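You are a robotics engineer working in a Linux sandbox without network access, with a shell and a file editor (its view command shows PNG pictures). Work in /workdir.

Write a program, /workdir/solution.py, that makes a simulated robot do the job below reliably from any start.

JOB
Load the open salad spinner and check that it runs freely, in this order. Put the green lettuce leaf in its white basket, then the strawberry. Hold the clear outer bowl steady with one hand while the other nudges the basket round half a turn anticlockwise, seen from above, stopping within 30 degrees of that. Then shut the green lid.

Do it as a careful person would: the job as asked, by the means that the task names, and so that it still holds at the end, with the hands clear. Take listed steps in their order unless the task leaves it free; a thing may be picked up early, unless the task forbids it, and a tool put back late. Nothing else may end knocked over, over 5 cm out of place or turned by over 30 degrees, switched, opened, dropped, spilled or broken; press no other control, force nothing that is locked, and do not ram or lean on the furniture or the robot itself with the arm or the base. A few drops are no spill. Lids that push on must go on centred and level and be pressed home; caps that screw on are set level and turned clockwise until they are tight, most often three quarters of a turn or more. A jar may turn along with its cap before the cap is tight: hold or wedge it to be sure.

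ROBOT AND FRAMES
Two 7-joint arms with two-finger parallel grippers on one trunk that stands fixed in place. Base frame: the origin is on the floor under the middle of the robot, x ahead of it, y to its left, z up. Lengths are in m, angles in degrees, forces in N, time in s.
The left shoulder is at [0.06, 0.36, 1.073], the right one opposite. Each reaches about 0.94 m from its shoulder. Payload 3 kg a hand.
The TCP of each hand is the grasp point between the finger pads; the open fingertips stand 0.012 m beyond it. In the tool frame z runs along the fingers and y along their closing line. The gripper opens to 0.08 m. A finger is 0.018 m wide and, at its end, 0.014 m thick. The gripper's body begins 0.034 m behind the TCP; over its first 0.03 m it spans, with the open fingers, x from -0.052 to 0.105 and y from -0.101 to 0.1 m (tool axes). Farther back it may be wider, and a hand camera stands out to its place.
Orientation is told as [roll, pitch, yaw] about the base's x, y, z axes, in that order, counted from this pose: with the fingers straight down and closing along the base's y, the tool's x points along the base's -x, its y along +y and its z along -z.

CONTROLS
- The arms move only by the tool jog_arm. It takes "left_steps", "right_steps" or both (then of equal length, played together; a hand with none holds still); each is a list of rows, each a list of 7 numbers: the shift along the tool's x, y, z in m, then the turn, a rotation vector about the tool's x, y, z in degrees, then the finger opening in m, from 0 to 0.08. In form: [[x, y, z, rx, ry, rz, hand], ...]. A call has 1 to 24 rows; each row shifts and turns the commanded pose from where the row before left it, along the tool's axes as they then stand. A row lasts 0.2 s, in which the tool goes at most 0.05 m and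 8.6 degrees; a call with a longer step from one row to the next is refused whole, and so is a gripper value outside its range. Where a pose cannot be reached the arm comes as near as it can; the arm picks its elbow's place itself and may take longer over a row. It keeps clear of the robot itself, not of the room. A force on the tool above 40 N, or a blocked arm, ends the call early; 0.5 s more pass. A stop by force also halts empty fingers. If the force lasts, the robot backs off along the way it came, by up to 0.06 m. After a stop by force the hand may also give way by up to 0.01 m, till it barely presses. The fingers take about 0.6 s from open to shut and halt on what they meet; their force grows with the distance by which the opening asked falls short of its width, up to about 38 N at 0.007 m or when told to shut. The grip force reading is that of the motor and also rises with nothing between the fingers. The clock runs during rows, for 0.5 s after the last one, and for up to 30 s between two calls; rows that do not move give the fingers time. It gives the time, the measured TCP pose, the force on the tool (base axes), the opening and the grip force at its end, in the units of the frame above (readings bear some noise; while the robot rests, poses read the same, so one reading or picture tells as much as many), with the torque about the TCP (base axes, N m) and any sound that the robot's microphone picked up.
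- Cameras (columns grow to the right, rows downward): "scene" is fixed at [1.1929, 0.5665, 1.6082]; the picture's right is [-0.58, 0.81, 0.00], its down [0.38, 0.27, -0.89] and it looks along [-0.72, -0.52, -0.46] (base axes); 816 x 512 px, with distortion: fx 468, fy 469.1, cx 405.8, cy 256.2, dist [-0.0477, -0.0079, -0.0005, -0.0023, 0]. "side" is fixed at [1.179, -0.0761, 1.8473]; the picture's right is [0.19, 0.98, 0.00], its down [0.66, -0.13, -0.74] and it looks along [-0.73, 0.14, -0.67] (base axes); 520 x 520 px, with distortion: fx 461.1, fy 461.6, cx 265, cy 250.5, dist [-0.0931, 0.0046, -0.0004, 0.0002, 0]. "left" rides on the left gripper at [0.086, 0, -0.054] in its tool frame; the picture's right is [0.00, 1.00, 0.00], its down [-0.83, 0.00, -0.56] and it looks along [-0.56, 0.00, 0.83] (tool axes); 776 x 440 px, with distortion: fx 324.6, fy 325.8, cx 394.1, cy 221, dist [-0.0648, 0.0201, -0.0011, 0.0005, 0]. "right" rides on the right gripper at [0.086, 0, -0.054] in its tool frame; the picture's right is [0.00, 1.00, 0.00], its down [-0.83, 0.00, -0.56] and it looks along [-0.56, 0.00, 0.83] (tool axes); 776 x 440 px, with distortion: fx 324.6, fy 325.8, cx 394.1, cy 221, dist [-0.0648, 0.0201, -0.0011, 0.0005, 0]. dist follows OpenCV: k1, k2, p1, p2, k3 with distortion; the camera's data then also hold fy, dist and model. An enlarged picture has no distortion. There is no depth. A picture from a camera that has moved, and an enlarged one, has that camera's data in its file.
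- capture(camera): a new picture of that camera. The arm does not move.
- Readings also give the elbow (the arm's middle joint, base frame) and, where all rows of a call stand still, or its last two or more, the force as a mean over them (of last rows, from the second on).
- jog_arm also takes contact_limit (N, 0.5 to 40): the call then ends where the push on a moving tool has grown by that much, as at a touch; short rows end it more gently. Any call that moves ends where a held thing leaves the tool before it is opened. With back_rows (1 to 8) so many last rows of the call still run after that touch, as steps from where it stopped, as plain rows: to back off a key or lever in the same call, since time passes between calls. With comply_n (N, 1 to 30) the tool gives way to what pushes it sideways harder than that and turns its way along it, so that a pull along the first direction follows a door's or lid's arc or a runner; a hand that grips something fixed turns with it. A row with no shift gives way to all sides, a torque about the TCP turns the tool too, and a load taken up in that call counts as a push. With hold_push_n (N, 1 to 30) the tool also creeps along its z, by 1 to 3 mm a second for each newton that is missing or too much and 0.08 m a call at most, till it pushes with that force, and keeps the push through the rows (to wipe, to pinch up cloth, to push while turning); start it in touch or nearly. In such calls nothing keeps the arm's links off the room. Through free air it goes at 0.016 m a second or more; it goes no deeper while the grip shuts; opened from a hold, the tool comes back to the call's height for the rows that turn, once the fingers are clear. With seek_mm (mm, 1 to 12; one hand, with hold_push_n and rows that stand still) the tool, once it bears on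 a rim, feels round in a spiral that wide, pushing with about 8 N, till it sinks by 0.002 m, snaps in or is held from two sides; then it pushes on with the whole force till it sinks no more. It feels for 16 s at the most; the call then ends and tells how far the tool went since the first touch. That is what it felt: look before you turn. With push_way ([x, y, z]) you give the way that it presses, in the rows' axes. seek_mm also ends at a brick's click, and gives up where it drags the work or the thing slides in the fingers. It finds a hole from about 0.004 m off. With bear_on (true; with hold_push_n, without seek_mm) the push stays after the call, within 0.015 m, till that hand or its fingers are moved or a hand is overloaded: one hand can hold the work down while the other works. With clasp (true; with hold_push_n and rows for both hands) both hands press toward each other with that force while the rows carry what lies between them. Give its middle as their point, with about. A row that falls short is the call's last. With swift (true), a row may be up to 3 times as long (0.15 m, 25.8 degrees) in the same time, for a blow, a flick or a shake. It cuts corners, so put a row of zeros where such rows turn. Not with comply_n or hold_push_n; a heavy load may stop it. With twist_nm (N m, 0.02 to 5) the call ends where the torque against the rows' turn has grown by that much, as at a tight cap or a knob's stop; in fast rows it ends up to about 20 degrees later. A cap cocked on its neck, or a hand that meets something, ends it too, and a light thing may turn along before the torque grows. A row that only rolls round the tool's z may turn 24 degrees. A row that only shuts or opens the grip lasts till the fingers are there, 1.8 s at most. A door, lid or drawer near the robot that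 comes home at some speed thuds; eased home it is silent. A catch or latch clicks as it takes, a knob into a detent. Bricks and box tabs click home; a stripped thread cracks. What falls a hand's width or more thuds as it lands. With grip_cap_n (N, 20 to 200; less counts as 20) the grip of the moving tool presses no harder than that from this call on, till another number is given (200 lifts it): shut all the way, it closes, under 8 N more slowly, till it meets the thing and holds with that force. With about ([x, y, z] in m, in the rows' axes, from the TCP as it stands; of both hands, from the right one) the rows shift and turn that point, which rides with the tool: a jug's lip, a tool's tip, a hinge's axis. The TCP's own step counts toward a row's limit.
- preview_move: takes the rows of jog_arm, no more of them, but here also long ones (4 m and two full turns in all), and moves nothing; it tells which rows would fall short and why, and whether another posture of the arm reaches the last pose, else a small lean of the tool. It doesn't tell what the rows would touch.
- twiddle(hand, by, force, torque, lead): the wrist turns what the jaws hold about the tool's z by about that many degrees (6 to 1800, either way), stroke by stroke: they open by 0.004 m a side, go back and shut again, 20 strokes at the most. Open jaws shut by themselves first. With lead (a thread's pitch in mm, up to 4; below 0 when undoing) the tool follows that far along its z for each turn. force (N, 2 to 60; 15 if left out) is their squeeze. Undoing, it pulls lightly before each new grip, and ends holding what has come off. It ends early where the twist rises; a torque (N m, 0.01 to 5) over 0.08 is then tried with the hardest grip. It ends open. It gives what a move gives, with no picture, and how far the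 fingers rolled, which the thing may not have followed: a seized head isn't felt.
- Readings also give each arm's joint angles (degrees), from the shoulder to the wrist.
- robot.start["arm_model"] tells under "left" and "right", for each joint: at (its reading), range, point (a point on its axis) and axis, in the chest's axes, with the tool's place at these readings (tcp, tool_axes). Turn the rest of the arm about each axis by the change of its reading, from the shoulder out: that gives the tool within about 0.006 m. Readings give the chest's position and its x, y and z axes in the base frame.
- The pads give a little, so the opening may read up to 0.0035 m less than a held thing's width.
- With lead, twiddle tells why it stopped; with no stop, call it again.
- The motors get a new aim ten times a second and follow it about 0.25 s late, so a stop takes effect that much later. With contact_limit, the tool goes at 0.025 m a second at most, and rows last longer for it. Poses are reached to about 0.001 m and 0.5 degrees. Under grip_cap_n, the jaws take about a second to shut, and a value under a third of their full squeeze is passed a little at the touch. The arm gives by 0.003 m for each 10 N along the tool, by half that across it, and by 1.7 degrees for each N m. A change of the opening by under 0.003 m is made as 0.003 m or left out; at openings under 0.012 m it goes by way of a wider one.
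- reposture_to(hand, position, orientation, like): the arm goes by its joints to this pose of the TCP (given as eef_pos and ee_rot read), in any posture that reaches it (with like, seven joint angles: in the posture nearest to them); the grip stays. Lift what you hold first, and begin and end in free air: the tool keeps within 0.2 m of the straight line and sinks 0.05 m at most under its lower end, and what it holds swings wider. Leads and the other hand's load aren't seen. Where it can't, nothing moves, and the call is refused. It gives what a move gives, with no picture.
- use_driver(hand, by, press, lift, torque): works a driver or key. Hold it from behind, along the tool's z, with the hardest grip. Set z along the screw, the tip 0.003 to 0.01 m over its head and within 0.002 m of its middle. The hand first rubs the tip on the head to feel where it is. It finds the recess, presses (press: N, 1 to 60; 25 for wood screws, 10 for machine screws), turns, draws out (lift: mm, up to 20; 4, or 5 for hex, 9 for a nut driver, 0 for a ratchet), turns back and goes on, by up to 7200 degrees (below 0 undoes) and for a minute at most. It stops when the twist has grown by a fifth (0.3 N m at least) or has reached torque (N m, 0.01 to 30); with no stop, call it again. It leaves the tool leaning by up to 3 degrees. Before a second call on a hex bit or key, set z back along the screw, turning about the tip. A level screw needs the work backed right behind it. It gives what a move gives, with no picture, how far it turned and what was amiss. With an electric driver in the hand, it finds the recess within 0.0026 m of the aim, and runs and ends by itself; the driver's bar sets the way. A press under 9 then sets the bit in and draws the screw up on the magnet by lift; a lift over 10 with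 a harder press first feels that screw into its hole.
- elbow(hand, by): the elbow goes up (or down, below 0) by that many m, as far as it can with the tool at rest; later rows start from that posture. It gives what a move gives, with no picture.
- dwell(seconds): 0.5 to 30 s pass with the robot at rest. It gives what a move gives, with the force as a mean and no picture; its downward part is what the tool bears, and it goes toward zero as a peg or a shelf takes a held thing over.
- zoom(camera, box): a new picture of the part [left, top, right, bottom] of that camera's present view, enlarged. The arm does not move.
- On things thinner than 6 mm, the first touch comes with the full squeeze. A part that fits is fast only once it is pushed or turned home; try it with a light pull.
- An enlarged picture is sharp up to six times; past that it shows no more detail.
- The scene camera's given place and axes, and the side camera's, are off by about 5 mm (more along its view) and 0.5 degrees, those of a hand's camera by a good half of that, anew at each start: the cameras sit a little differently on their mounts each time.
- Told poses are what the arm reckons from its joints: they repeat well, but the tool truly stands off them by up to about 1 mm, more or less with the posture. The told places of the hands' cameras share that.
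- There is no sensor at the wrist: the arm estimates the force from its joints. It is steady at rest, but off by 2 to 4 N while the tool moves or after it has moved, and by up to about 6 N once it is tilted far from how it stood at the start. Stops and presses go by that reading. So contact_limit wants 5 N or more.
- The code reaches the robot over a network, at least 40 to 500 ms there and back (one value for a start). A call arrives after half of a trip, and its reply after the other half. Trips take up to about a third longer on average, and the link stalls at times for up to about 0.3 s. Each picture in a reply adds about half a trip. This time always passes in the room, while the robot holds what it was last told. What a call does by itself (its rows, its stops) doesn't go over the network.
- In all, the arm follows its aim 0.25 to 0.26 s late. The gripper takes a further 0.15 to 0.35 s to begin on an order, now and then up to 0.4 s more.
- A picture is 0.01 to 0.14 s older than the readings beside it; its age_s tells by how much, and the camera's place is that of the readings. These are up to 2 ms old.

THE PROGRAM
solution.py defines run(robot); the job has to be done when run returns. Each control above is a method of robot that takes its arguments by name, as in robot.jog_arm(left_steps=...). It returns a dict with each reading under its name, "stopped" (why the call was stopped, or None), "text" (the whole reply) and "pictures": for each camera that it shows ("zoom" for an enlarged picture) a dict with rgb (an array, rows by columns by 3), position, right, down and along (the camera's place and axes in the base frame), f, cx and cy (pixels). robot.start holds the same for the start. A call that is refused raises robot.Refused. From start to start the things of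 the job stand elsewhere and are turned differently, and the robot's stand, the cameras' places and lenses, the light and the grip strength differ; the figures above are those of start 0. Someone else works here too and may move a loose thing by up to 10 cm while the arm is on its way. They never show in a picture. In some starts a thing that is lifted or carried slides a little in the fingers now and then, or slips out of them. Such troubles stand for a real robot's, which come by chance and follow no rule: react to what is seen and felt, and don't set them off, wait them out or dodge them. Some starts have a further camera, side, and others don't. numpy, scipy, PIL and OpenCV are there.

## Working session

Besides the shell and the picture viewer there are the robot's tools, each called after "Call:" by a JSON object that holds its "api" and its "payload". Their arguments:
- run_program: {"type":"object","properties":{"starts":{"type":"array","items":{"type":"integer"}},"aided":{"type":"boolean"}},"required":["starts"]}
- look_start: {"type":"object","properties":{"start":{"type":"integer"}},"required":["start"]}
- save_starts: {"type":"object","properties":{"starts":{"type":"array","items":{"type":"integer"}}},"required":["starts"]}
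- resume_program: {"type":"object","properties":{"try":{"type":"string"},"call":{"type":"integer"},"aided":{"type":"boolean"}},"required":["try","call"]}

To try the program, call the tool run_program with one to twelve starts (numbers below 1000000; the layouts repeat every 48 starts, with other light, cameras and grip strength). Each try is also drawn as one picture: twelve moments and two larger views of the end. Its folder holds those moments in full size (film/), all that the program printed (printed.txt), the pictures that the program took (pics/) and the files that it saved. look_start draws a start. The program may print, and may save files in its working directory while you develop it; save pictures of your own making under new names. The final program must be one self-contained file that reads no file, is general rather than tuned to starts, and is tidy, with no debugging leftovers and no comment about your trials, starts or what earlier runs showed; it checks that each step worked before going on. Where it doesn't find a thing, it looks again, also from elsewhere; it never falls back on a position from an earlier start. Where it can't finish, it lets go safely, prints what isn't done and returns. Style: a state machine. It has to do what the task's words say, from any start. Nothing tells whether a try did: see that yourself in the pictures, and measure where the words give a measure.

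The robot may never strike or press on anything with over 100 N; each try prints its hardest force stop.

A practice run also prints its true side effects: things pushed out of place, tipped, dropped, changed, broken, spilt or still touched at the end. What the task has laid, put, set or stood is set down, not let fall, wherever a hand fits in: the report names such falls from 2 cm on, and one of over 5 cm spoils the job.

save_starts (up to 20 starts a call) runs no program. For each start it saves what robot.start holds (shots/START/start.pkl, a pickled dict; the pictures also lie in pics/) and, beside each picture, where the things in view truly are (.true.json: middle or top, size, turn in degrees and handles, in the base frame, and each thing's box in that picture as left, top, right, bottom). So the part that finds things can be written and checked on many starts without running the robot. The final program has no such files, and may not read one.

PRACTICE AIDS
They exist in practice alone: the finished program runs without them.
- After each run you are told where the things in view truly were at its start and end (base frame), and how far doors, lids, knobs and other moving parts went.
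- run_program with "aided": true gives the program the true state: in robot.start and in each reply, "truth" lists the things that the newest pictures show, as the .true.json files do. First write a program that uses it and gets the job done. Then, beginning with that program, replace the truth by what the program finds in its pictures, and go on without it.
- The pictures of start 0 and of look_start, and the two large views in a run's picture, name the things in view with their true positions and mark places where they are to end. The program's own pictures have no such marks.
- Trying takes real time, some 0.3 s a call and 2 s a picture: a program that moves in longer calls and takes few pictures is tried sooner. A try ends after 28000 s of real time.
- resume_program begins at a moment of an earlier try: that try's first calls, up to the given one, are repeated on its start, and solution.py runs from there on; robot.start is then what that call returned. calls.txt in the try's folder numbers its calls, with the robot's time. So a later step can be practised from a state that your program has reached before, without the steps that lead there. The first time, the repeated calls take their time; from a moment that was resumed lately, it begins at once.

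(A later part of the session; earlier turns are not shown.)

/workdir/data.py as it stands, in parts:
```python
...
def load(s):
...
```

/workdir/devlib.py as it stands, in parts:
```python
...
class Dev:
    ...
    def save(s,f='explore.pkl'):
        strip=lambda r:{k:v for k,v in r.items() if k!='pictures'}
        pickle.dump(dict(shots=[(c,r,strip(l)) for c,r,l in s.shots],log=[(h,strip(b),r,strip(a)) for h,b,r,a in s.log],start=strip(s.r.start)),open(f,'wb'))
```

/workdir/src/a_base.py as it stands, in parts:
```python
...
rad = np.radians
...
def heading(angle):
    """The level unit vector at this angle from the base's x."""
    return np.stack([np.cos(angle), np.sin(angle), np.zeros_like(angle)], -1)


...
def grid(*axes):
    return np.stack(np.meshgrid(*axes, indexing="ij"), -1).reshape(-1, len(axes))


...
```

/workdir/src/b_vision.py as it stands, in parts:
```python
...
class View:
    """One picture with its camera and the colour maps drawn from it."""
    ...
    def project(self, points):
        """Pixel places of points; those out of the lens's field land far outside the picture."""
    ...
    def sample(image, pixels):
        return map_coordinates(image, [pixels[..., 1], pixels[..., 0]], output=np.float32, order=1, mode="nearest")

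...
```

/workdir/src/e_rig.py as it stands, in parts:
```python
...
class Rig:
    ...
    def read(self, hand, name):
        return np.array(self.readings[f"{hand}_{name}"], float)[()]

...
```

```bash
cd /workdir; sed -n 7,24p runs/026_start2/printed.txt | cut -c1-220; grep -n capture runs/026_start2/calls.txt | cut -d' ' -f1 | cut -d: -f2 | tr '\n' ' '
```

```text
        truth leaf ([0.543, -0.353, 0.954], -79.0, 0)
EXP -25 1 0 0 held 3.4 N, leaf [ 4.5072  0.2749 10.0354] tilt 0 43.0/41.4:3.6 | last 43.0/41.4:3.6
        truth leaf ([0.543, -0.353, 0.904], -79.0, 0)
EXP -35 1 0 0 ABORT 0.0/0.0:33.5 | last 0.0/0.0:33.5
        truth leaf ([0.603, -0.344, 0.904], -82.0, 0)
        truth leaf ([0.601, -0.344, 0.955], -82.0, 0)
EXP 25 1 0 0 held 17.7 N, leaf [-2.8438 -0.6632 10.149 ] tilt 0 0.0/34.0:18.4 | last 0.0/34.0:18.4
        truth leaf ([0.601, -0.344, 0.904], -81.0, 0)
        truth leaf ([0.6, -0.344, 0.955], -81.0, 0)
EXP 0 2 0 0 held 19.0 N, leaf [ 0.9523 -0.2513  8.3   ] tilt 0 0.0/34.0:18.3 | last 0.0/34.0:18.3
        truth leaf ([0.6, -0.344, 0.904], -81.0, 0)
        truth leaf ([0.6, -0.343, 0.954], -81.0, 0)
EXP 0 1 8 0 held 0.2 N, leaf [7.8118 0.5532 8.6   ] tilt 0 40.0/40.0:0.3 40.0/40.0:0.4 40.0/40.0:0.9 | last 40.0/40.0:0.9
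        truth leaf ([0.599, -0.344, 0.904], -81.0, 0)
        truth leaf ([0.599, -0.343, 0.954], -81.0, 0)
EXP 0 1 -8 0 held 18.8 N, leaf [-8.0351  0.8289  8.3   ] tilt 0 0.0/29.0:19.2 | last 0.0/29.0:19.2
        truth leaf ([0.599, -0.344, 0.904], -81.0, 0)
        truth leaf ([0.598, -0.341, 0.954], -80.0, 0)
6 20 24 48 71 75 98 102 124 128 151 155 178 182 205 209 232 236 259 263 286 290 313 317 340 344 367 371 394 398 422 445 
```

```bash
cd /workdir && export OMP_NUM_THREADS=1 OPENBLAS_NUM_THREADS=1 && ls runs/026_start2/pics | sed -n 9,16p && cat > t20.py <<'EOF'
exec(''.join(open('src/'+f).read() for f in('a_base.py','b_vision.py')))
import json,glob
from PIL import Image
def pic(f):
    j=json.load(open(f[:-4]+'.json')); j=j.get('camera',j) if isinstance(j.get('camera'),dict) else j
    j['rgb']=np.array(Image.open(f).convert('RGB')); return j
out=[]
for f,c,yaw in [(sorted(glob.glob('runs/026_start2/pics/*right.png'))[1],(0.543,-0.353),-79),(sorted(glob.glob('runs/013_start1/pics/*right.png'))[1],(0.637,-0.223),-78),(sorted(glob.glob('runs/013_start1/pics/*right.png'))[2],(0.637,-0.223),-78)]:
    v=View(pic(f)); u=heading(rad(yaw+90)); w=np.cross(Z,u)
    g=grid(np.arange(-0.035,0.035,0.00025),np.arange(-0.06,0.06,0.00025)); P=np.r_[c,0.9045]+g[:,1:]*u+g[:,:1]*w
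    px=v.project(P); im=np.stack([v.sample(v.rgb[...,k],px) for k in range(3)],-1).reshape(280,480,3); m=v.sample(v.leafy.astype(np.float32),px).reshape(280,480)>0.5
    wd=m.sum(0)*0.25; x=np.arange(-60,60,0.25)
    print(f,'centroid %.1f'%(wd@x/wd.sum()),'ends',x[wd>0][[0,-1]],'widest %.1f at %.1f'%(wd.max(),x[wd>wd.max()-1].mean()),wd[40:441:20], 'skew %.2f'%((wd@(x-wd@x/wd.sum())**3/wd.sum())/(wd@(x-wd@x/wd.sum())**2/wd.sum())**1.5))
    out.append(im)
Image.fromarray(np.hstack(out).astype(np.uint8)).save('tmp/a.png')
EOF
python t20.py; cat > solution.py <<'EOF'
def run(robot):
    pass
EOF
```

```text
008_right.json
008_right.png
026_right.json
026_right.png
031_right.json
031_right.png
063_right.json
063_right.png
runs/026_start2/pics/008_right.png centroid 4.5 ends [-46.25  43.75] widest 56.0 at 14.1 [ 0.    8.75 14.75 20.5  25.75 30.75 35.5  40.25 44.75 48.25 51.   53.
 54.5  56.   55.   51.5  49.5  42.5  33.    0.    0.  ] skew -0.25
runs/013_start1/pics/008_right.png centroid 8.6 ends [-42.5   48.25] widest 52.5 at 19.1 [ 0.    0.    9.25 15.5  21.   25.75 30.75 35.5  39.5  43.25 46.75 49.
 50.25 51.75 51.5  52.   50.25 45.75 41.25 27.75  0.  ] skew -0.25
runs/013_start1/pics/011_right.png centroid 9.4 ends [-43.25  49.  ] widest 55.0 at 20.2 [ 0.    0.    9.75 15.25 20.   25.25 28.75 34.5  38.75 42.75 44.75 49.5
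 51.5  53.   54.75 47.75 48.   45.5  37.5  41.25  0.  ] skew -0.25
```

View /workdir/tmp/a.png

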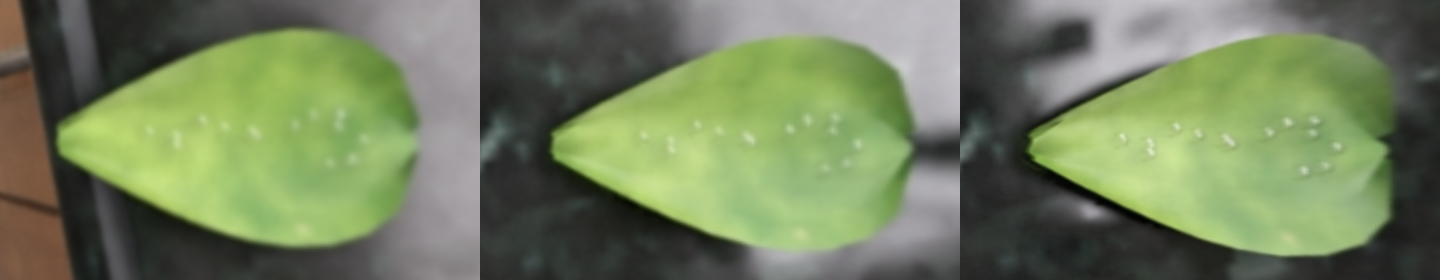

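Call:
{"api": "resume_program", "payload": {"try": "runs/026_start2", "call": 398}}

```text
start 2: the program ran to its end; ended at 674 s after 0 calls; force stops 0; side effects: leaf broken; picture: runs/027_start2/film.png
truly, at the start (base frame, m): lettuce leaf middle [0.543, -0.353, 0.904], turned -79.0 degrees; salad spinner basket top [0.653, 0.162, 0.916], turned 116.0 degrees; strawberry middle [0.583, 0.387, 0.914], turned 49.0 degrees; salad spinner middle [0.646, 0.159, 0.964], turned 116.0 degrees; salad spinner basket middle [0.653, 0.162, 0.947], turned to -0.0 degrees (shut 0.0, open 360.0); salad spinner lid middle [0.498, 0.086, 1.158], turned to 105.0 degrees (shut 0.0, open 105.0); salad spinner crank middle [0.466, 0.07, 1.103], turned to -0.0 degrees (shut 0.0, open 360.0)
truly, at the end (base frame, m): lettuce leaf middle [0.606, -0.336, 0.904], turned -80.0 degrees; salad spinner basket top [0.653, 0.162, 0.916], turned 116.0 degrees; strawberry middle [0.583, 0.387, 0.914], turned 49.0 degrees; salad spinner middle [0.646, 0.159, 0.964], turned 116.0 degrees; salad spinner basket middle [0.653, 0.162, 0.947], turned to -0.0 degrees (shut 0.0, open 360.0); salad spinner lid middle [0.498, 0.086, 1.158], turned to 105.0 degrees (shut 0.0, open 105.0); tumbler middle [0.87, -0.35, 0.953], turned 90.0 degrees; plain brew bottle middle [0.9, -0.22, 1.014], turned -90.0 degrees; orange half middle [0.887, -0.53, 0.923], turned 90.0 degrees; plain brew bottle middle [0.9, -0.145, 1.014], turned -90.0 degrees; tumbler middle [0.98, -0.34, 0.953], turned 90.0 degrees; dinner plate middle [0.93, -0.53, 0.912], turned 90.0 degrees; orange half middle [0.952, -0.492, 0.923], turned 90.0 degrees; plain brew bottle middle [0.985, -0.22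, 1.014], turned -90.0 degrees; orange half middle [0.952, -0.568, 0.923], turned 90.0 degrees; plain brew bottle middle [0.985, -0.145, 1.014], turned -90.0 degrees
truly, parts that move: salad spinner basket turns from 0 (shut) to 360 (open) degrees: -0 at the start, -0 to -0 on the way, -0 at the end; salad spinner lid turns from 0 (shut) to 105 (open) degrees: 105 at the start, 105 to 105 on the way, 105 at the end; salad spinner crank turns from 0 (shut) to 360 (open) degrees: -0 at the start, -0 to -0 on the way, -0 at the end
```

Call:
{"api": "resume_program", "payload": {"try": "runs/026_start2", "call": 48}}

```text
start 2: the program ran to its end; ended at 89 s after 0 calls; force stops 0; side effects: none; picture: runs/028_start2/film.png
truly, at the start (base frame, m): lettuce leaf middle [0.543, -0.353, 0.904], turned -79.0 degrees; salad spinner basket top [0.653, 0.162, 0.916], turned 116.0 degrees; strawberry middle [0.583, 0.387, 0.914], turned 49.0 degrees; salad spinner middle [0.646, 0.159, 0.964], turned 116.0 degrees; salad spinner basket middle [0.653, 0.162, 0.947], turned to -0.0 degrees (shut 0.0, open 360.0); salad spinner lid middle [0.498, 0.086, 1.158], turned to 105.0 degrees (shut 0.0, open 105.0); salad spinner crank middle [0.466, 0.07, 1.103], turned to -0.0 degrees (shut 0.0, open 360.0)
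truly, at the end (base frame, m): lettuce leaf middle [0.603, -0.344, 0.904], turned -82.0 degrees; salad spinner basket top [0.653, 0.162, 0.916], turned 116.0 degrees; strawberry middle [0.583, 0.387, 0.914], turned 49.0 degrees; salad spinner middle [0.646, 0.159, 0.964], turned 116.0 degrees; salad spinner basket middle [0.653, 0.162, 0.947], turned to -0.0 degrees (shut 0.0, open 360.0); salad spinner lid middle [0.498, 0.086, 1.158], turned to 105.0 degrees (shut 0.0, open 105.0); tumbler middle [0.87, -0.35, 0.953], turned 90.0 degrees; plain brew bottle middle [0.9, -0.22, 1.014], turned -90.0 degrees; orange half middle [0.887, -0.53, 0.923], turned 90.0 degrees; plain brew bottle middle [0.9, -0.145, 1.014], turned -90.0 degrees; dinner plate middle [0.93, -0.53, 0.912], turned 90.0 degrees; orange half middle [0.952, -0.492, 0.923], turned 90.0 degrees; tumbler middle [0.98, -0.34, 0.953], turned 90.0 degrees; salad spinner crank middle [0.466, 0.07, 1.103], turned to -0.0 degrees (shut 0.0, open 360.0)
truly, parts that move: salad spinner basket turns from 0 (shut) to 360 (open) degrees: -0 at the start, -0 to -0 on the way, -0 at the end; salad spinner lid turns from 0 (shut) to 105 (open) degrees: 105 at the start, 105 to 105 on the way, 105 at the end; salad spinner crank turns from 0 (shut) to 360 (open) degrees: -0 at the start, -0 to -0 on the way, -0 at the end
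```

Call:
{"api": "resume_program", "payload": {"try": "runs/026_start2", "call": 128}}

```text
start 2: the program ran to its end; ended at 223 s after 0 calls; force stops 0; side effects: leaf broken; picture: runs/029_start2/film.png
truly, at the start (base frame, m): lettuce leaf middle [0.543, -0.353, 0.904], turned -79.0 degrees; salad spinner basket top [0.653, 0.162, 0.916], turned 116.0 degrees; strawberry middle [0.583, 0.387, 0.914], turned 49.0 degrees; salad spinner middle [0.646, 0.159, 0.964], turned 116.0 degrees; salad spinner basket middle [0.653, 0.162, 0.947], turned to -0.0 degrees (shut 0.0, open 360.0); salad spinner lid middle [0.498, 0.086, 1.158], turned to 105.0 degrees (shut 0.0, open 105.0); salad spinner crank middle [0.466, 0.07, 1.103], turned to -0.0 degrees (shut 0.0, open 360.0)
truly, at the end (base frame, m): lettuce leaf middle [0.599, -0.344, 0.904], turned -81.0 degrees; salad spinner basket top [0.653, 0.162, 0.916], turned 116.0 degrees; strawberry middle [0.583, 0.387, 0.914], turned 49.0 degrees; salad spinner middle [0.646, 0.159, 0.964], turned 116.0 degrees; salad spinner basket middle [0.653, 0.162, 0.947], turned to -0.0 degrees (shut 0.0, open 360.0); salad spinner lid middle [0.498, 0.086, 1.158], turned to 105.0 degrees (shut 0.0, open 105.0); tumbler middle [0.87, -0.35, 0.953], turned 90.0 degrees; plain brew bottle middle [0.9, -0.22, 1.014], turned -90.0 degrees; orange half middle [0.887, -0.53, 0.923], turned 90.0 degrees; plain brew bottle middle [0.9, -0.145, 1.014], turned -90.0 degrees; tumbler middle [0.98, -0.34, 0.953], turned 90.0 degrees; dinner plate middle [0.93, -0.53, 0.912], turned 90.0 degrees; orange half middle [0.952, -0.492, 0.923], turned 90.0 degrees; plain brew bottle middle [0.985, -0.22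, 1.014], turned -90.0 degrees; orange half middle [0.952, -0.568, 0.923], turned 90.0 degrees; plain brew bottle middle [0.985, -0.145, 1.014], turned -90.0 degrees
truly, parts that move: salad spinner basket turns from 0 (shut) to 360 (open) degrees: -0 at the start, -0 to -0 on the way, -0 at the end; salad spinner lid turns from 0 (shut) to 105 (open) degrees: 105 at the start, 105 to 105 on the way, 105 at the end; salad spinner crank turns from 0 (shut) to 360 (open) degrees: -0 at the start, -0 to -0 on the way, -0 at the end
```

```bash
cd /workdir && sed -n 64,130p runs/026_start2/calls.txt | awk '{printf "%s:%.1f%s ", $1, $2-p, substr($4,1,1); p=$2}'
```

```text
64:119.5j 65:1.5j 66:2.1j 67:1.5j 68:1.5j 69:2.1j 70:3.2j 71:0.4c 72:1.5j 73:2.1j 74:1.6j 75:0.4c 76:2.2j 77:2.5j 78:2.5j 79:1.5j 80:1.5j 81:1.5j 82:1.6j 83:1.5j 84:1.5j 85:1.5j 86:1.5j 87:1.5j 88:1.6j 89:1.5j 90:1.6j 91:1.5j 92:1.5j 93:1.5j 94:1.6j 95:1.5j 96:2.1j 97:3.0j 98:0.3c 99:1.6j 100:1.9j 101:1.5j 102:0.4c 103:1.4j 104:2.5j 105:2.4j 106:1.5j 107:1.5j 108:1.5j 109:1.5j 110:1.5j 111:1.6j 112:1.5j 113:1.5j 114:1.5j 115:1.6j 116:1.4j 117:1.6j 118:1.5j 119:1.5j 120:1.5j 121:1.6j 122:1.5j 123:3.1j 124:0.4c 125:1.6j 126:1.9j 127:1.5j 128:0.4c 129:1.6j 130:2.5j 
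```

Call:
{"api": "resume_program", "payload": {"try": "runs/026_start2", "call": 75}}

```text
start 2: the program ran to its end; ended at 138 s after 0 calls; force stops 0; side effects: leaf broken; picture: runs/030_start2/film.png
truly, at the start (base frame, m): lettuce leaf middle [0.543, -0.353, 0.904], turned -79.0 degrees; salad spinner basket top [0.653, 0.162, 0.916], turned 116.0 degrees; strawberry middle [0.583, 0.387, 0.914], turned 49.0 degrees; salad spinner middle [0.646, 0.159, 0.964], turned 116.0 degrees; salad spinner basket middle [0.653, 0.162, 0.947], turned to -0.0 degrees (shut 0.0, open 360.0); salad spinner lid middle [0.498, 0.086, 1.158], turned to 105.0 degrees (shut 0.0, open 105.0); salad spinner crank middle [0.466, 0.07, 1.103], turned to -0.0 degrees (shut 0.0, open 360.0)
truly, at the end (base frame, m): lettuce leaf middle [0.601, -0.344, 0.904], turned -81.0 degrees; salad spinner basket top [0.653, 0.162, 0.916], turned 116.0 degrees; strawberry middle [0.583, 0.387, 0.914], turned 49.0 degrees; salad spinner middle [0.646, 0.159, 0.964], turned 116.0 degrees; salad spinner basket middle [0.653, 0.162, 0.947], turned to -0.0 degrees (shut 0.0, open 360.0); salad spinner lid middle [0.498, 0.086, 1.158], turned to 105.0 degrees (shut 0.0, open 105.0); tumbler middle [0.87, -0.35, 0.953], turned 90.0 degrees; plain brew bottle middle [0.9, -0.22, 1.014], turned -90.0 degrees; orange half middle [0.887, -0.53, 0.923], turned 90.0 degrees; plain brew bottle middle [0.9, -0.145, 1.014], turned -90.0 degrees; tumbler middle [0.98, -0.34, 0.953], turned 90.0 degrees; dinner plate middle [0.93, -0.53, 0.912], turned 90.0 degrees; orange half middle [0.952, -0.492, 0.923], turned 90.0 degrees; plain brew bottle middle [0.985, -0.22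, 1.014], turned -90.0 degrees; orange half middle [0.952, -0.568, 0.923], turned 90.0 degrees; plain brew bottle middle [0.985, -0.145, 1.014], turned -90.0 degrees
truly, parts that move: salad spinner basket turns from 0 (shut) to 360 (open) degrees: -0 at the start, -0 to -0 on the way, -0 at the end; salad spinner lid turns from 0 (shut) to 105 (open) degrees: 105 at the start, 105 to 105 on the way, 105 at the end; salad spinner crank turns from 0 (shut) to 360 (open) degrees: -0 at the start, -0 to -0 on the way, -0 at the end
```

```bash
cd /workdir && cat > exp2.py <<'EOF'
import numpy as np
def run(robot):
    st = dict(t=robot.start['time_s'], s=1)
    def grip(o, moving=False):
        if moving:
            rows = [[0, 0, 0.0002 * k, 0, 0, 0, o / 1000] for k in (-1, 1, -1, 1)]
        else:
            rows = [[0.0] * 6 + [o / 1000]] * 2
        r = robot.jog_arm(right_steps=rows, **CAP)
        st['g'], st['f'], st['dt'], st['t'] = r['right_finger_gap'] * 1000, r['right_grasp_force'], r['time_s'] - st['t'], r['time_s']
        return '%.1f:%.1f(%.1f)%s' % (st['g'], st['f'], st['dt'], '!' if r['stopped'] else '')
    robot.jog_arm(right_steps=[[-0.005, 0, 0, 0, 0, 0, 0.071]] * 3)
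    for moving, step, targets in PLAN:
        out = []
        for g in targets:
            grip(g + step + 4); grip(g + step + (0 if step > 3 else 0))
            a = st['g']; out.append('%.0f>' % a + grip(a - (2.6 if step == 3 else step), moving))
        print('moving' if moving else 'still ', step, *out)
    grip(60)
EOF
cp exp2.py solution.py; cat >> solution.py <<'EOF'
CAP = dict(grip_cap_n=20)
PLAN = [(True, 3, [45, 44] + [43] * 8), (False, 3, [43] * 8), (True, 4, [43] * 8), (True, 3, [42] * 8), (False, 3, [42] * 8), (False, 4, [43] * 8), (True, 3, [41] * 6), (False, 3, [41] * 6)]
EOF
```

```text
(no output)
```

Call:
{"api": "resume_program", "payload": {"try": "runs/019_start2", "call": 8}}

```text
start 2: the program ran to its end; ended at 324 s after 188 calls; force stops 0; side effects: none; picture: runs/031_start2/film.png
truly, at the start (base frame, m): lettuce leaf middle [0.543, -0.353, 0.904], turned -79.0 degrees; salad spinner basket top [0.653, 0.162, 0.916], turned 116.0 degrees; strawberry middle [0.583, 0.387, 0.914], turned 49.0 degrees; salad spinner middle [0.646, 0.159, 0.964], turned 116.0 degrees; salad spinner basket middle [0.653, 0.162, 0.947], turned to -0.0 degrees (shut 0.0, open 360.0); salad spinner lid middle [0.498, 0.086, 1.158], turned to 105.0 degrees (shut 0.0, open 105.0); salad spinner crank middle [0.466, 0.07, 1.103], turned to -0.0 degrees (shut 0.0, open 360.0)
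truly, at the end (base frame, m): lettuce leaf middle [0.543, -0.353, 0.904], turned -79.0 degrees; salad spinner basket top [0.653, 0.162, 0.916], turned 116.0 degrees; strawberry middle [0.583, 0.387, 0.914], turned 49.0 degrees; salad spinner middle [0.646, 0.159, 0.964], turned 116.0 degrees; salad spinner basket middle [0.653, 0.162, 0.947], turned to -0.0 degrees (shut 0.0, open 360.0); salad spinner lid middle [0.498, 0.086, 1.158], turned to 105.0 degrees (shut 0.0, open 105.0); tumbler middle [0.87, -0.35, 0.953], turned 90.0 degrees; plain brew bottle middle [0.9, -0.22, 1.014], turned -90.0 degrees; orange half middle [0.887, -0.53, 0.923], turned 90.0 degrees; plain brew bottle middle [0.9, -0.145, 1.014], turned -90.0 degrees; dinner plate middle [0.93, -0.53, 0.912], turned 90.0 degrees; orange half middle [0.952, -0.492, 0.923], turned 90.0 degrees; tumbler middle [0.98, -0.34, 0.953], turned 90.0 degrees
truly, parts that move: salad spinner basket turns from 0 (shut) to 360 (open) degrees: -0 at the start, -0 to -0 on the way, -0 at the end; salad spinner lid turns from 0 (shut) to 105 (open) degrees: 105 at the start, 105 to 105 on the way, 105 at the end; salad spinner crank turns from 0 (shut) to 360 (open) degrees: -0 at the start, -0 to -0 on the way, -0 at the end
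moving 3 48>45.1:0.1(1.8) 47>44.1:0.1(1.7) 46>43.3:0.8(1.7) 46>43.4:0.8(1.8) 46>43.5:0.9(1.7) 46>43.5:0.8(1.7) 46>42.8:1.5(1.7) 46>43.1:0.6(1.7) 46>43.3:0.9(1.7) 46>43.4:0.8(1.8)
still  3 46>43.5:0.4(1.4) 46>42.8:1.3(1.4) 46>43.0:1.0(1.8) 46>43.3:0.9(1.8) 46>43.4:1.1(1.8) 46>43.5:0.6(1.8) 46>43.5:0.2(1.3) 46>42.8:0.8(1.3)
moving 4 47>43.1:0.3(1.7) 47>42.6:0.1(2.2) 47>42.6:0.1(1.9) 47>42.6:0.0(2.1) 47>42.6:0.0(1.9) 47>42.6:0.0(1.9) 47>42.6:0.0(2.1) 47>42.6:0.1(1.9)
moving 3 45>41.6:0.7(1.7) 45>41.7:0.0(1.8) 45>41.7:0.2(1.7) 45>41.7:0.0(1.7) 45>41.7:0.1(1.7) 45>41.7:0.1(1.8) 45>41.7:0.1(1.9) 45>41.7:0.0(1.7)
still  3 45>41.7:0.1(1.8) 45>41.7:0.1(1.8) 45>41.7:0.1(1.8) 45>41.7:0.1(1.4) 45>41.7:0.1(1.4) 45>41.7:0.1(1.9) 45>41.7:0.1(1.8) 45>41.7:0.0(1.4)
still  4 47>42.7:0.0(1.9) 47>42.7:0.0(1.9) 47>42.7:0.1(1.4) 47>42.7:0.0(1.8) 47>42.7:0.1(1.3) 47>42.7:0.0(1.4) 47>42.7:0.0(1.3) 47>42.7:0.0(1.9)
moving 3 44>40.9:0.7(1.7) 44>41.2:0.3(1.7) 44>41.2:0.4(1.7) 44>41.3:0.2(1.7) 44>41.4:0.7(1.8) 44>41.4:0.1(1.7)
still  3 44>41.4:0.1(1.8) 44>40.7:0.8(1.3) 44>40.9:0.8(1.3) 44>41.2:0.5(1.3) 44>41.2:0.9(1.3) 44>41.3:0.4(1.4)
```

```bash
cd /workdir && ls && wc -l src/*.py && cat src/a_base.py && cat src/e_rig.py
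```

```text
build.py
data.py
devlib.py
exp.py
exp2.py
geo.py
pics
runs
shots
show.sh
show_truth.py
solution.py
src
start0
sub.py
t1.py
t10.py
t11.py
t12.py
t13.py
t14.py
t15.py
t16.py
t17.py
t18.py
t19.py
t2.py
t20.py
t3.py
t4.py
t5.py
t6.py
t7.py
t8.py
t9.py
tmp
  147 src/a_base.py
  274 src/b_vision.py
  316 src/c_arm.py
  125 src/d_moves.py
   94 src/e_rig.py
  447 src/f_job.py
   40 src/z_dev.py
 1443 total
"""Load a salad spinner, turn its basket half a turn while holding the bowl, and shut the lid.

The job is a state machine (class Job).  It rests on a model of the spinner that is fitted to the
pictures, and on a model of the arms with which every move is checked before it is made.
Lengths are in metres and angles in radians, unless a name or a comment says otherwise.
"""
from dataclasses import dataclass, replace

import cv2
import numpy as np
from scipy.ndimage import map_coordinates
from scipy.sparse.csgraph import dijkstra
from scipy.spatial.distance import cdist
from scipy.spatial.transform import Rotation

HANDS = ("left", "right")
X, Y, Z = IDENTITY = np.eye(3)
FINGERS_DOWN = np.diag([-1.0, 1.0, -1.0])
rad = np.radians

# Heights in the base frame and sizes of the things.
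COUNTER_Z = 0.900
FLOOR_Z = 0.916                       # the basket's floor
RING_R, RING_Z = 0.1045, 1.0133       # the middle of the basket's top ring
RING_TOP = 1.015
RIM_R, RIM_Z = 0.120, 1.020           # the middle of the bowl's wall, at its rim
WALL_LEAN, FLAT = rad(11.8), rad(30)  # the wall is made of twelve flats, with a corner at the hinge
HINGE_R, HINGE_Z = 0.135, 1.026
LID_R, LID_HALF, LID_OPEN = 0.125, 0.005, rad(105)
TAB_END, TAB_WIDTH = 0.283, 0.050     # the lid's tab: its end from the hinge, and its width
FINGERTIP, FINGER_HALF = 0.0115, 0.009


@dataclass(frozen=True)
class Food:
    name: str
    length: float
    width: float
    height: float

    def balls(self, seen):
        """Spheres (x, y, z, radius) that cover it where it was seen lying."""
        middle = seen.position + (self.height - self.width) / 2 * Z
        return [[*middle + k * (self.length - self.width) / 2 * heading(seen.axis), self.width / 2] for k in (-1, 0, 1)]


LEAF = Food("lettuce leaf", 0.088, 0.043, 0.009)
BERRY = Food("strawberry", 0.034, 0.031, 0.029)


class Trouble(Exception):
    """A step did not work as planned."""


# ---------------------------------------------------------------- geometry

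def norm(v):
    return np.sqrt(np.einsum("...i,...i->...", v, v))


def unit(v):
    return v / (norm(v)[..., None] + 1e-12)


def wrap(angle):
    return (angle + np.pi) % (2 * np.pi) - np.pi


def heading(angle):
    """The level unit vector at this angle from the base's x."""
    return np.stack([np.cos(angle), np.sin(angle), np.zeros_like(angle)], -1)


def turn(axis, angle):
    """Rotation matrices about one unit axis."""
    x, y, z = axis
    k, angle = np.array([[0, -z, y], [z, 0, -x], [-y, x, 0]]), np.asarray(angle)[..., None, None]
    return IDENTITY + np.sin(angle) * k + (1 - np.cos(angle)) * (k @ k)


def apply(rot, v):
    return np.einsum("...ij,...j->...i", rot, v)


def grid(*axes):
    return np.stack(np.meshgrid(*axes, indexing="ij"), -1).reshape(-1, len(axes))


def to_segment(points, a, b):
    a, way = np.asarray(a), np.subtract(b, a)
    along = np.clip((points - a) @ way / (way @ way), 0, 1)
    return norm(points - a - along[..., None] * way)


def to_box(*excess):
    """Signed distance to a box, from how far a point lies outside it along each axis."""
    outside = np.sqrt(sum(np.maximum(e, 0) ** 2 for e in excess))
    return outside + np.minimum(np.maximum.reduce(excess), 0)


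def lid_frame(centre, facing, angle):
    """Hinge point, and the axes from hinge to tab, along the hinge and out of the lid's top."""
    out, angle = heading(facing), np.asarray(angle)[..., None]
    hinge = centre + HINGE_R * out + HINGE_Z * Z
    radial = np.sin(angle) * Z - np.cos(angle) * out
    return hinge, radial, np.cross(out, Z), np.cos(angle) * Z + np.sin(angle) * out


@dataclass(frozen=True)
class Spinner:
    centre: np.ndarray                # the basket's axis, at z = 0
    facing: float                     # the direction from there to the hinge
    lid: float = LID_OPEN

    def frame(self, angle=None):
        return lid_frame(self.centre, self.facing, self.lid if angle is None else angle)

    def to_bowl(self, points):
        d = points - self.centre
        section = np.stack([np.hypot(d[..., 0], d[..., 1]), d[..., 2]], -1)
        outer = to_segment(section, (0.098, COUNTER_Z), (RIM_R + 0.001, RIM_Z - 0.003))
        inner = to_segment(section, (0.083, FLOOR_Z), (RING_R, RING_TOP - 0.003))
        return np.minimum(outer, inner) - 0.004

    def to_lid(self, points, angle=None):
        """Distance to the lid with its hinge, tab and crank."""
        hinge, *axes = self.frame(angle)
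        r, s, n = (np.einsum("...i,...i->...", points - hinge, axis) for axis in axes)
        s, from_middle = np.abs(s), np.hypot(r - HINGE_R, s)
        return np.minimum.reduce([
            to_box(from_middle - LID_R, np.abs(n) - LID_HALF - 0.001),
            to_box(np.abs(r - HINGE_R) - (TAB_END - HINGE_R), s - TAB_WIDTH / 2, np.abs(n) - LID_HALF),
            to_box(np.hypot(r, n) - 0.018, s - 0.033),
            to_box(np.abs(r - 0.11) - 0.048, s - 0.022, np.abs(n - 0.017) - 0.016),
            to_box(np.hypot(r - 0.075, s) - 0.018, np.abs(n - 0.05) - 0.05)])

    def outlines(self):
        """Point sets whose hulls cover the opaque green parts, with some room to spare."""
        hinge, *axes = self.frame()
        a = np.linspace(0, 2 * np.pi, 24)
        disc = np.c_[HINGE_R + (LID_R + 0.008) * np.cos(a), (LID_R + 0.008) * np.sin(a), 0 * a]
        parts = (np.r_[disc + 0.012 * Z, disc - 0.012 * Z],
                 grid((0.25, TAB_END + 0.012), (-0.036, 0.036), (-0.014, 0.014)),
                 grid((-0.034, 0.02), (-0.042, 0.042), (-0.024, 0.024)))
        return [hinge + part @ np.array(axes) for part in parts]




# ---------------------------------------------------------------- the robot

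def degrees_between(rot, other):
    """The turn from one rotation to another, as a rotation vector in the first one's axes."""
    return Rotation.from_matrix(rot.T @ other).as_rotvec(degrees=True)


class Rig:
    """The robot, with its newest readings and what its hands were last told."""

    def __init__(self, robot):
        self.robot, self.readings = robot, robot.start
        pictures = robot.start["pictures"]
        self.arms = {hand: Arm(hand, robot.start) for hand in HANDS}
        self.told = {hand: self.pose(hand) for hand in HANDS}
        self.opening = {hand: min(self.read(hand, "finger_gap"), 0.08) for hand in HANDS}
        self.mounts = {hand: mount_error(pictures[hand], *self.pose(hand)) for hand in HANDS}
        self.fixed_cameras = [camera for camera in pictures if camera not in HANDS]
        self.first_views = [self.view_of(camera, picture) for camera, picture in pictures.items()]

    def read(self, hand, name):
        return np.array(self.readings[f"{hand}_{name}"], float)[()]

    def pose(self, hand):
        rot = Rotation.from_euler("xyz", self.read(hand, "ee_rot"), degrees=True).as_matrix()
        return self.read(hand, "eef_pos"), rot @ FINGERS_DOWN

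    def posture(self, hand):
        return rad(self.read(hand, "joint angles"))

    def view_of(self, camera, picture):
        if camera in HANDS:
            return View(picture, self.pose(camera)[1] @ self.mounts[camera])
        return View(picture, fixed=True)

    def view(self, camera):
        reply = self.robot.capture(camera=camera)
        dev_truth(reply)  # dev
        return self.view_of(camera, reply["pictures"][camera])

    def fixed_views(self):
        return [self.view(camera) for camera in self.fixed_cameras]

    def call(self, hand, goal, control, /, **arguments):
        """Run a control that takes a hand to a pose.  Gives why it did not get there, or None."""
        self.readings = getattr(self.robot, control)(**arguments)
        position, rot = self.pose(hand)
        off = norm(position - goal[0]) + 0.0017 * norm(degrees_between(rot, goal[1]))
        why = self.readings["stopped"] or (f"the {hand} hand fell short" if off > 0.012 else None)
        self.told[hand] = (position, rot) if why else goal
        dev_call(self, hand, control, goal, arguments)  # dev
        return why

    def jog(self, hand, positions, rots, step=0.025, **options):
        """Take a hand along straight lines through these poses.  Gives why it stopped, or None."""
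        here, facing = self.told[hand]
        rows = []
        for position, rot in zip(positions, rots):
            count = int(max(norm(position - here) / step, norm(degrees_between(facing, rot)) / 5)) + 1
            for left in range(count, 0, -1):
                shift, swing = ((position - here) @ facing / left).round(4), (degrees_between(facing, rot) / left).round(1)
                here, facing = here + facing @ shift, facing @ Rotation.from_rotvec(swing, degrees=True).as_matrix()
                rows.append(([*shift.tolist(), *swing.tolist(), self.opening[hand]], (here, facing)))
        for first in range(0, len(rows), 24):
            steps, poses = zip(*rows[first:first + 24])
            why = self.call(hand, poses[-1], "jog_arm", **{f"{hand}_steps": list(steps)}, **options)
            if why:
                return why
        return None

    def move(self, hand, positions, rots, **options):
        """As jog, where nothing should stop the hand."""
        why = self.jog(hand, positions, rots, **options)
        if why:
            raise Trouble(why)

    def grip(self, hand, opening):
        """Set the fingers' opening, with the grip capped as low as it goes.  Gives the grip force."""
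        self.opening[hand] = float(np.clip(opening, 0, 0.08))
        rows = [[0.0] * 6 + [self.opening[hand]]] * 3
        self.call(hand, self.told[hand], "jog_arm", grip_cap_n=20, **{f"{hand}_steps": rows})
        return self.read(hand, "grasp_force")

    def swing(self, hand, q):
        """Take an arm to a nearby posture by a straight joint move."""
        arm = self.arms[hand]
        position, rot = arm.pose(q)
        orientation = Rotation.from_matrix(rot @ FINGERS_DOWN).as_euler("xyz", degrees=True)
        why = self.call(hand, (position, rot), "reposture_to", hand=hand, position=position.tolist(),
                        orientation=orientation.tolist(), like=np.degrees(q).tolist())
        if why or norm(arm.outline(self.posture(hand)) - arm.outline(q)).max() > 0.05:
            raise Trouble(why or f"the {hand} arm took another posture")
```

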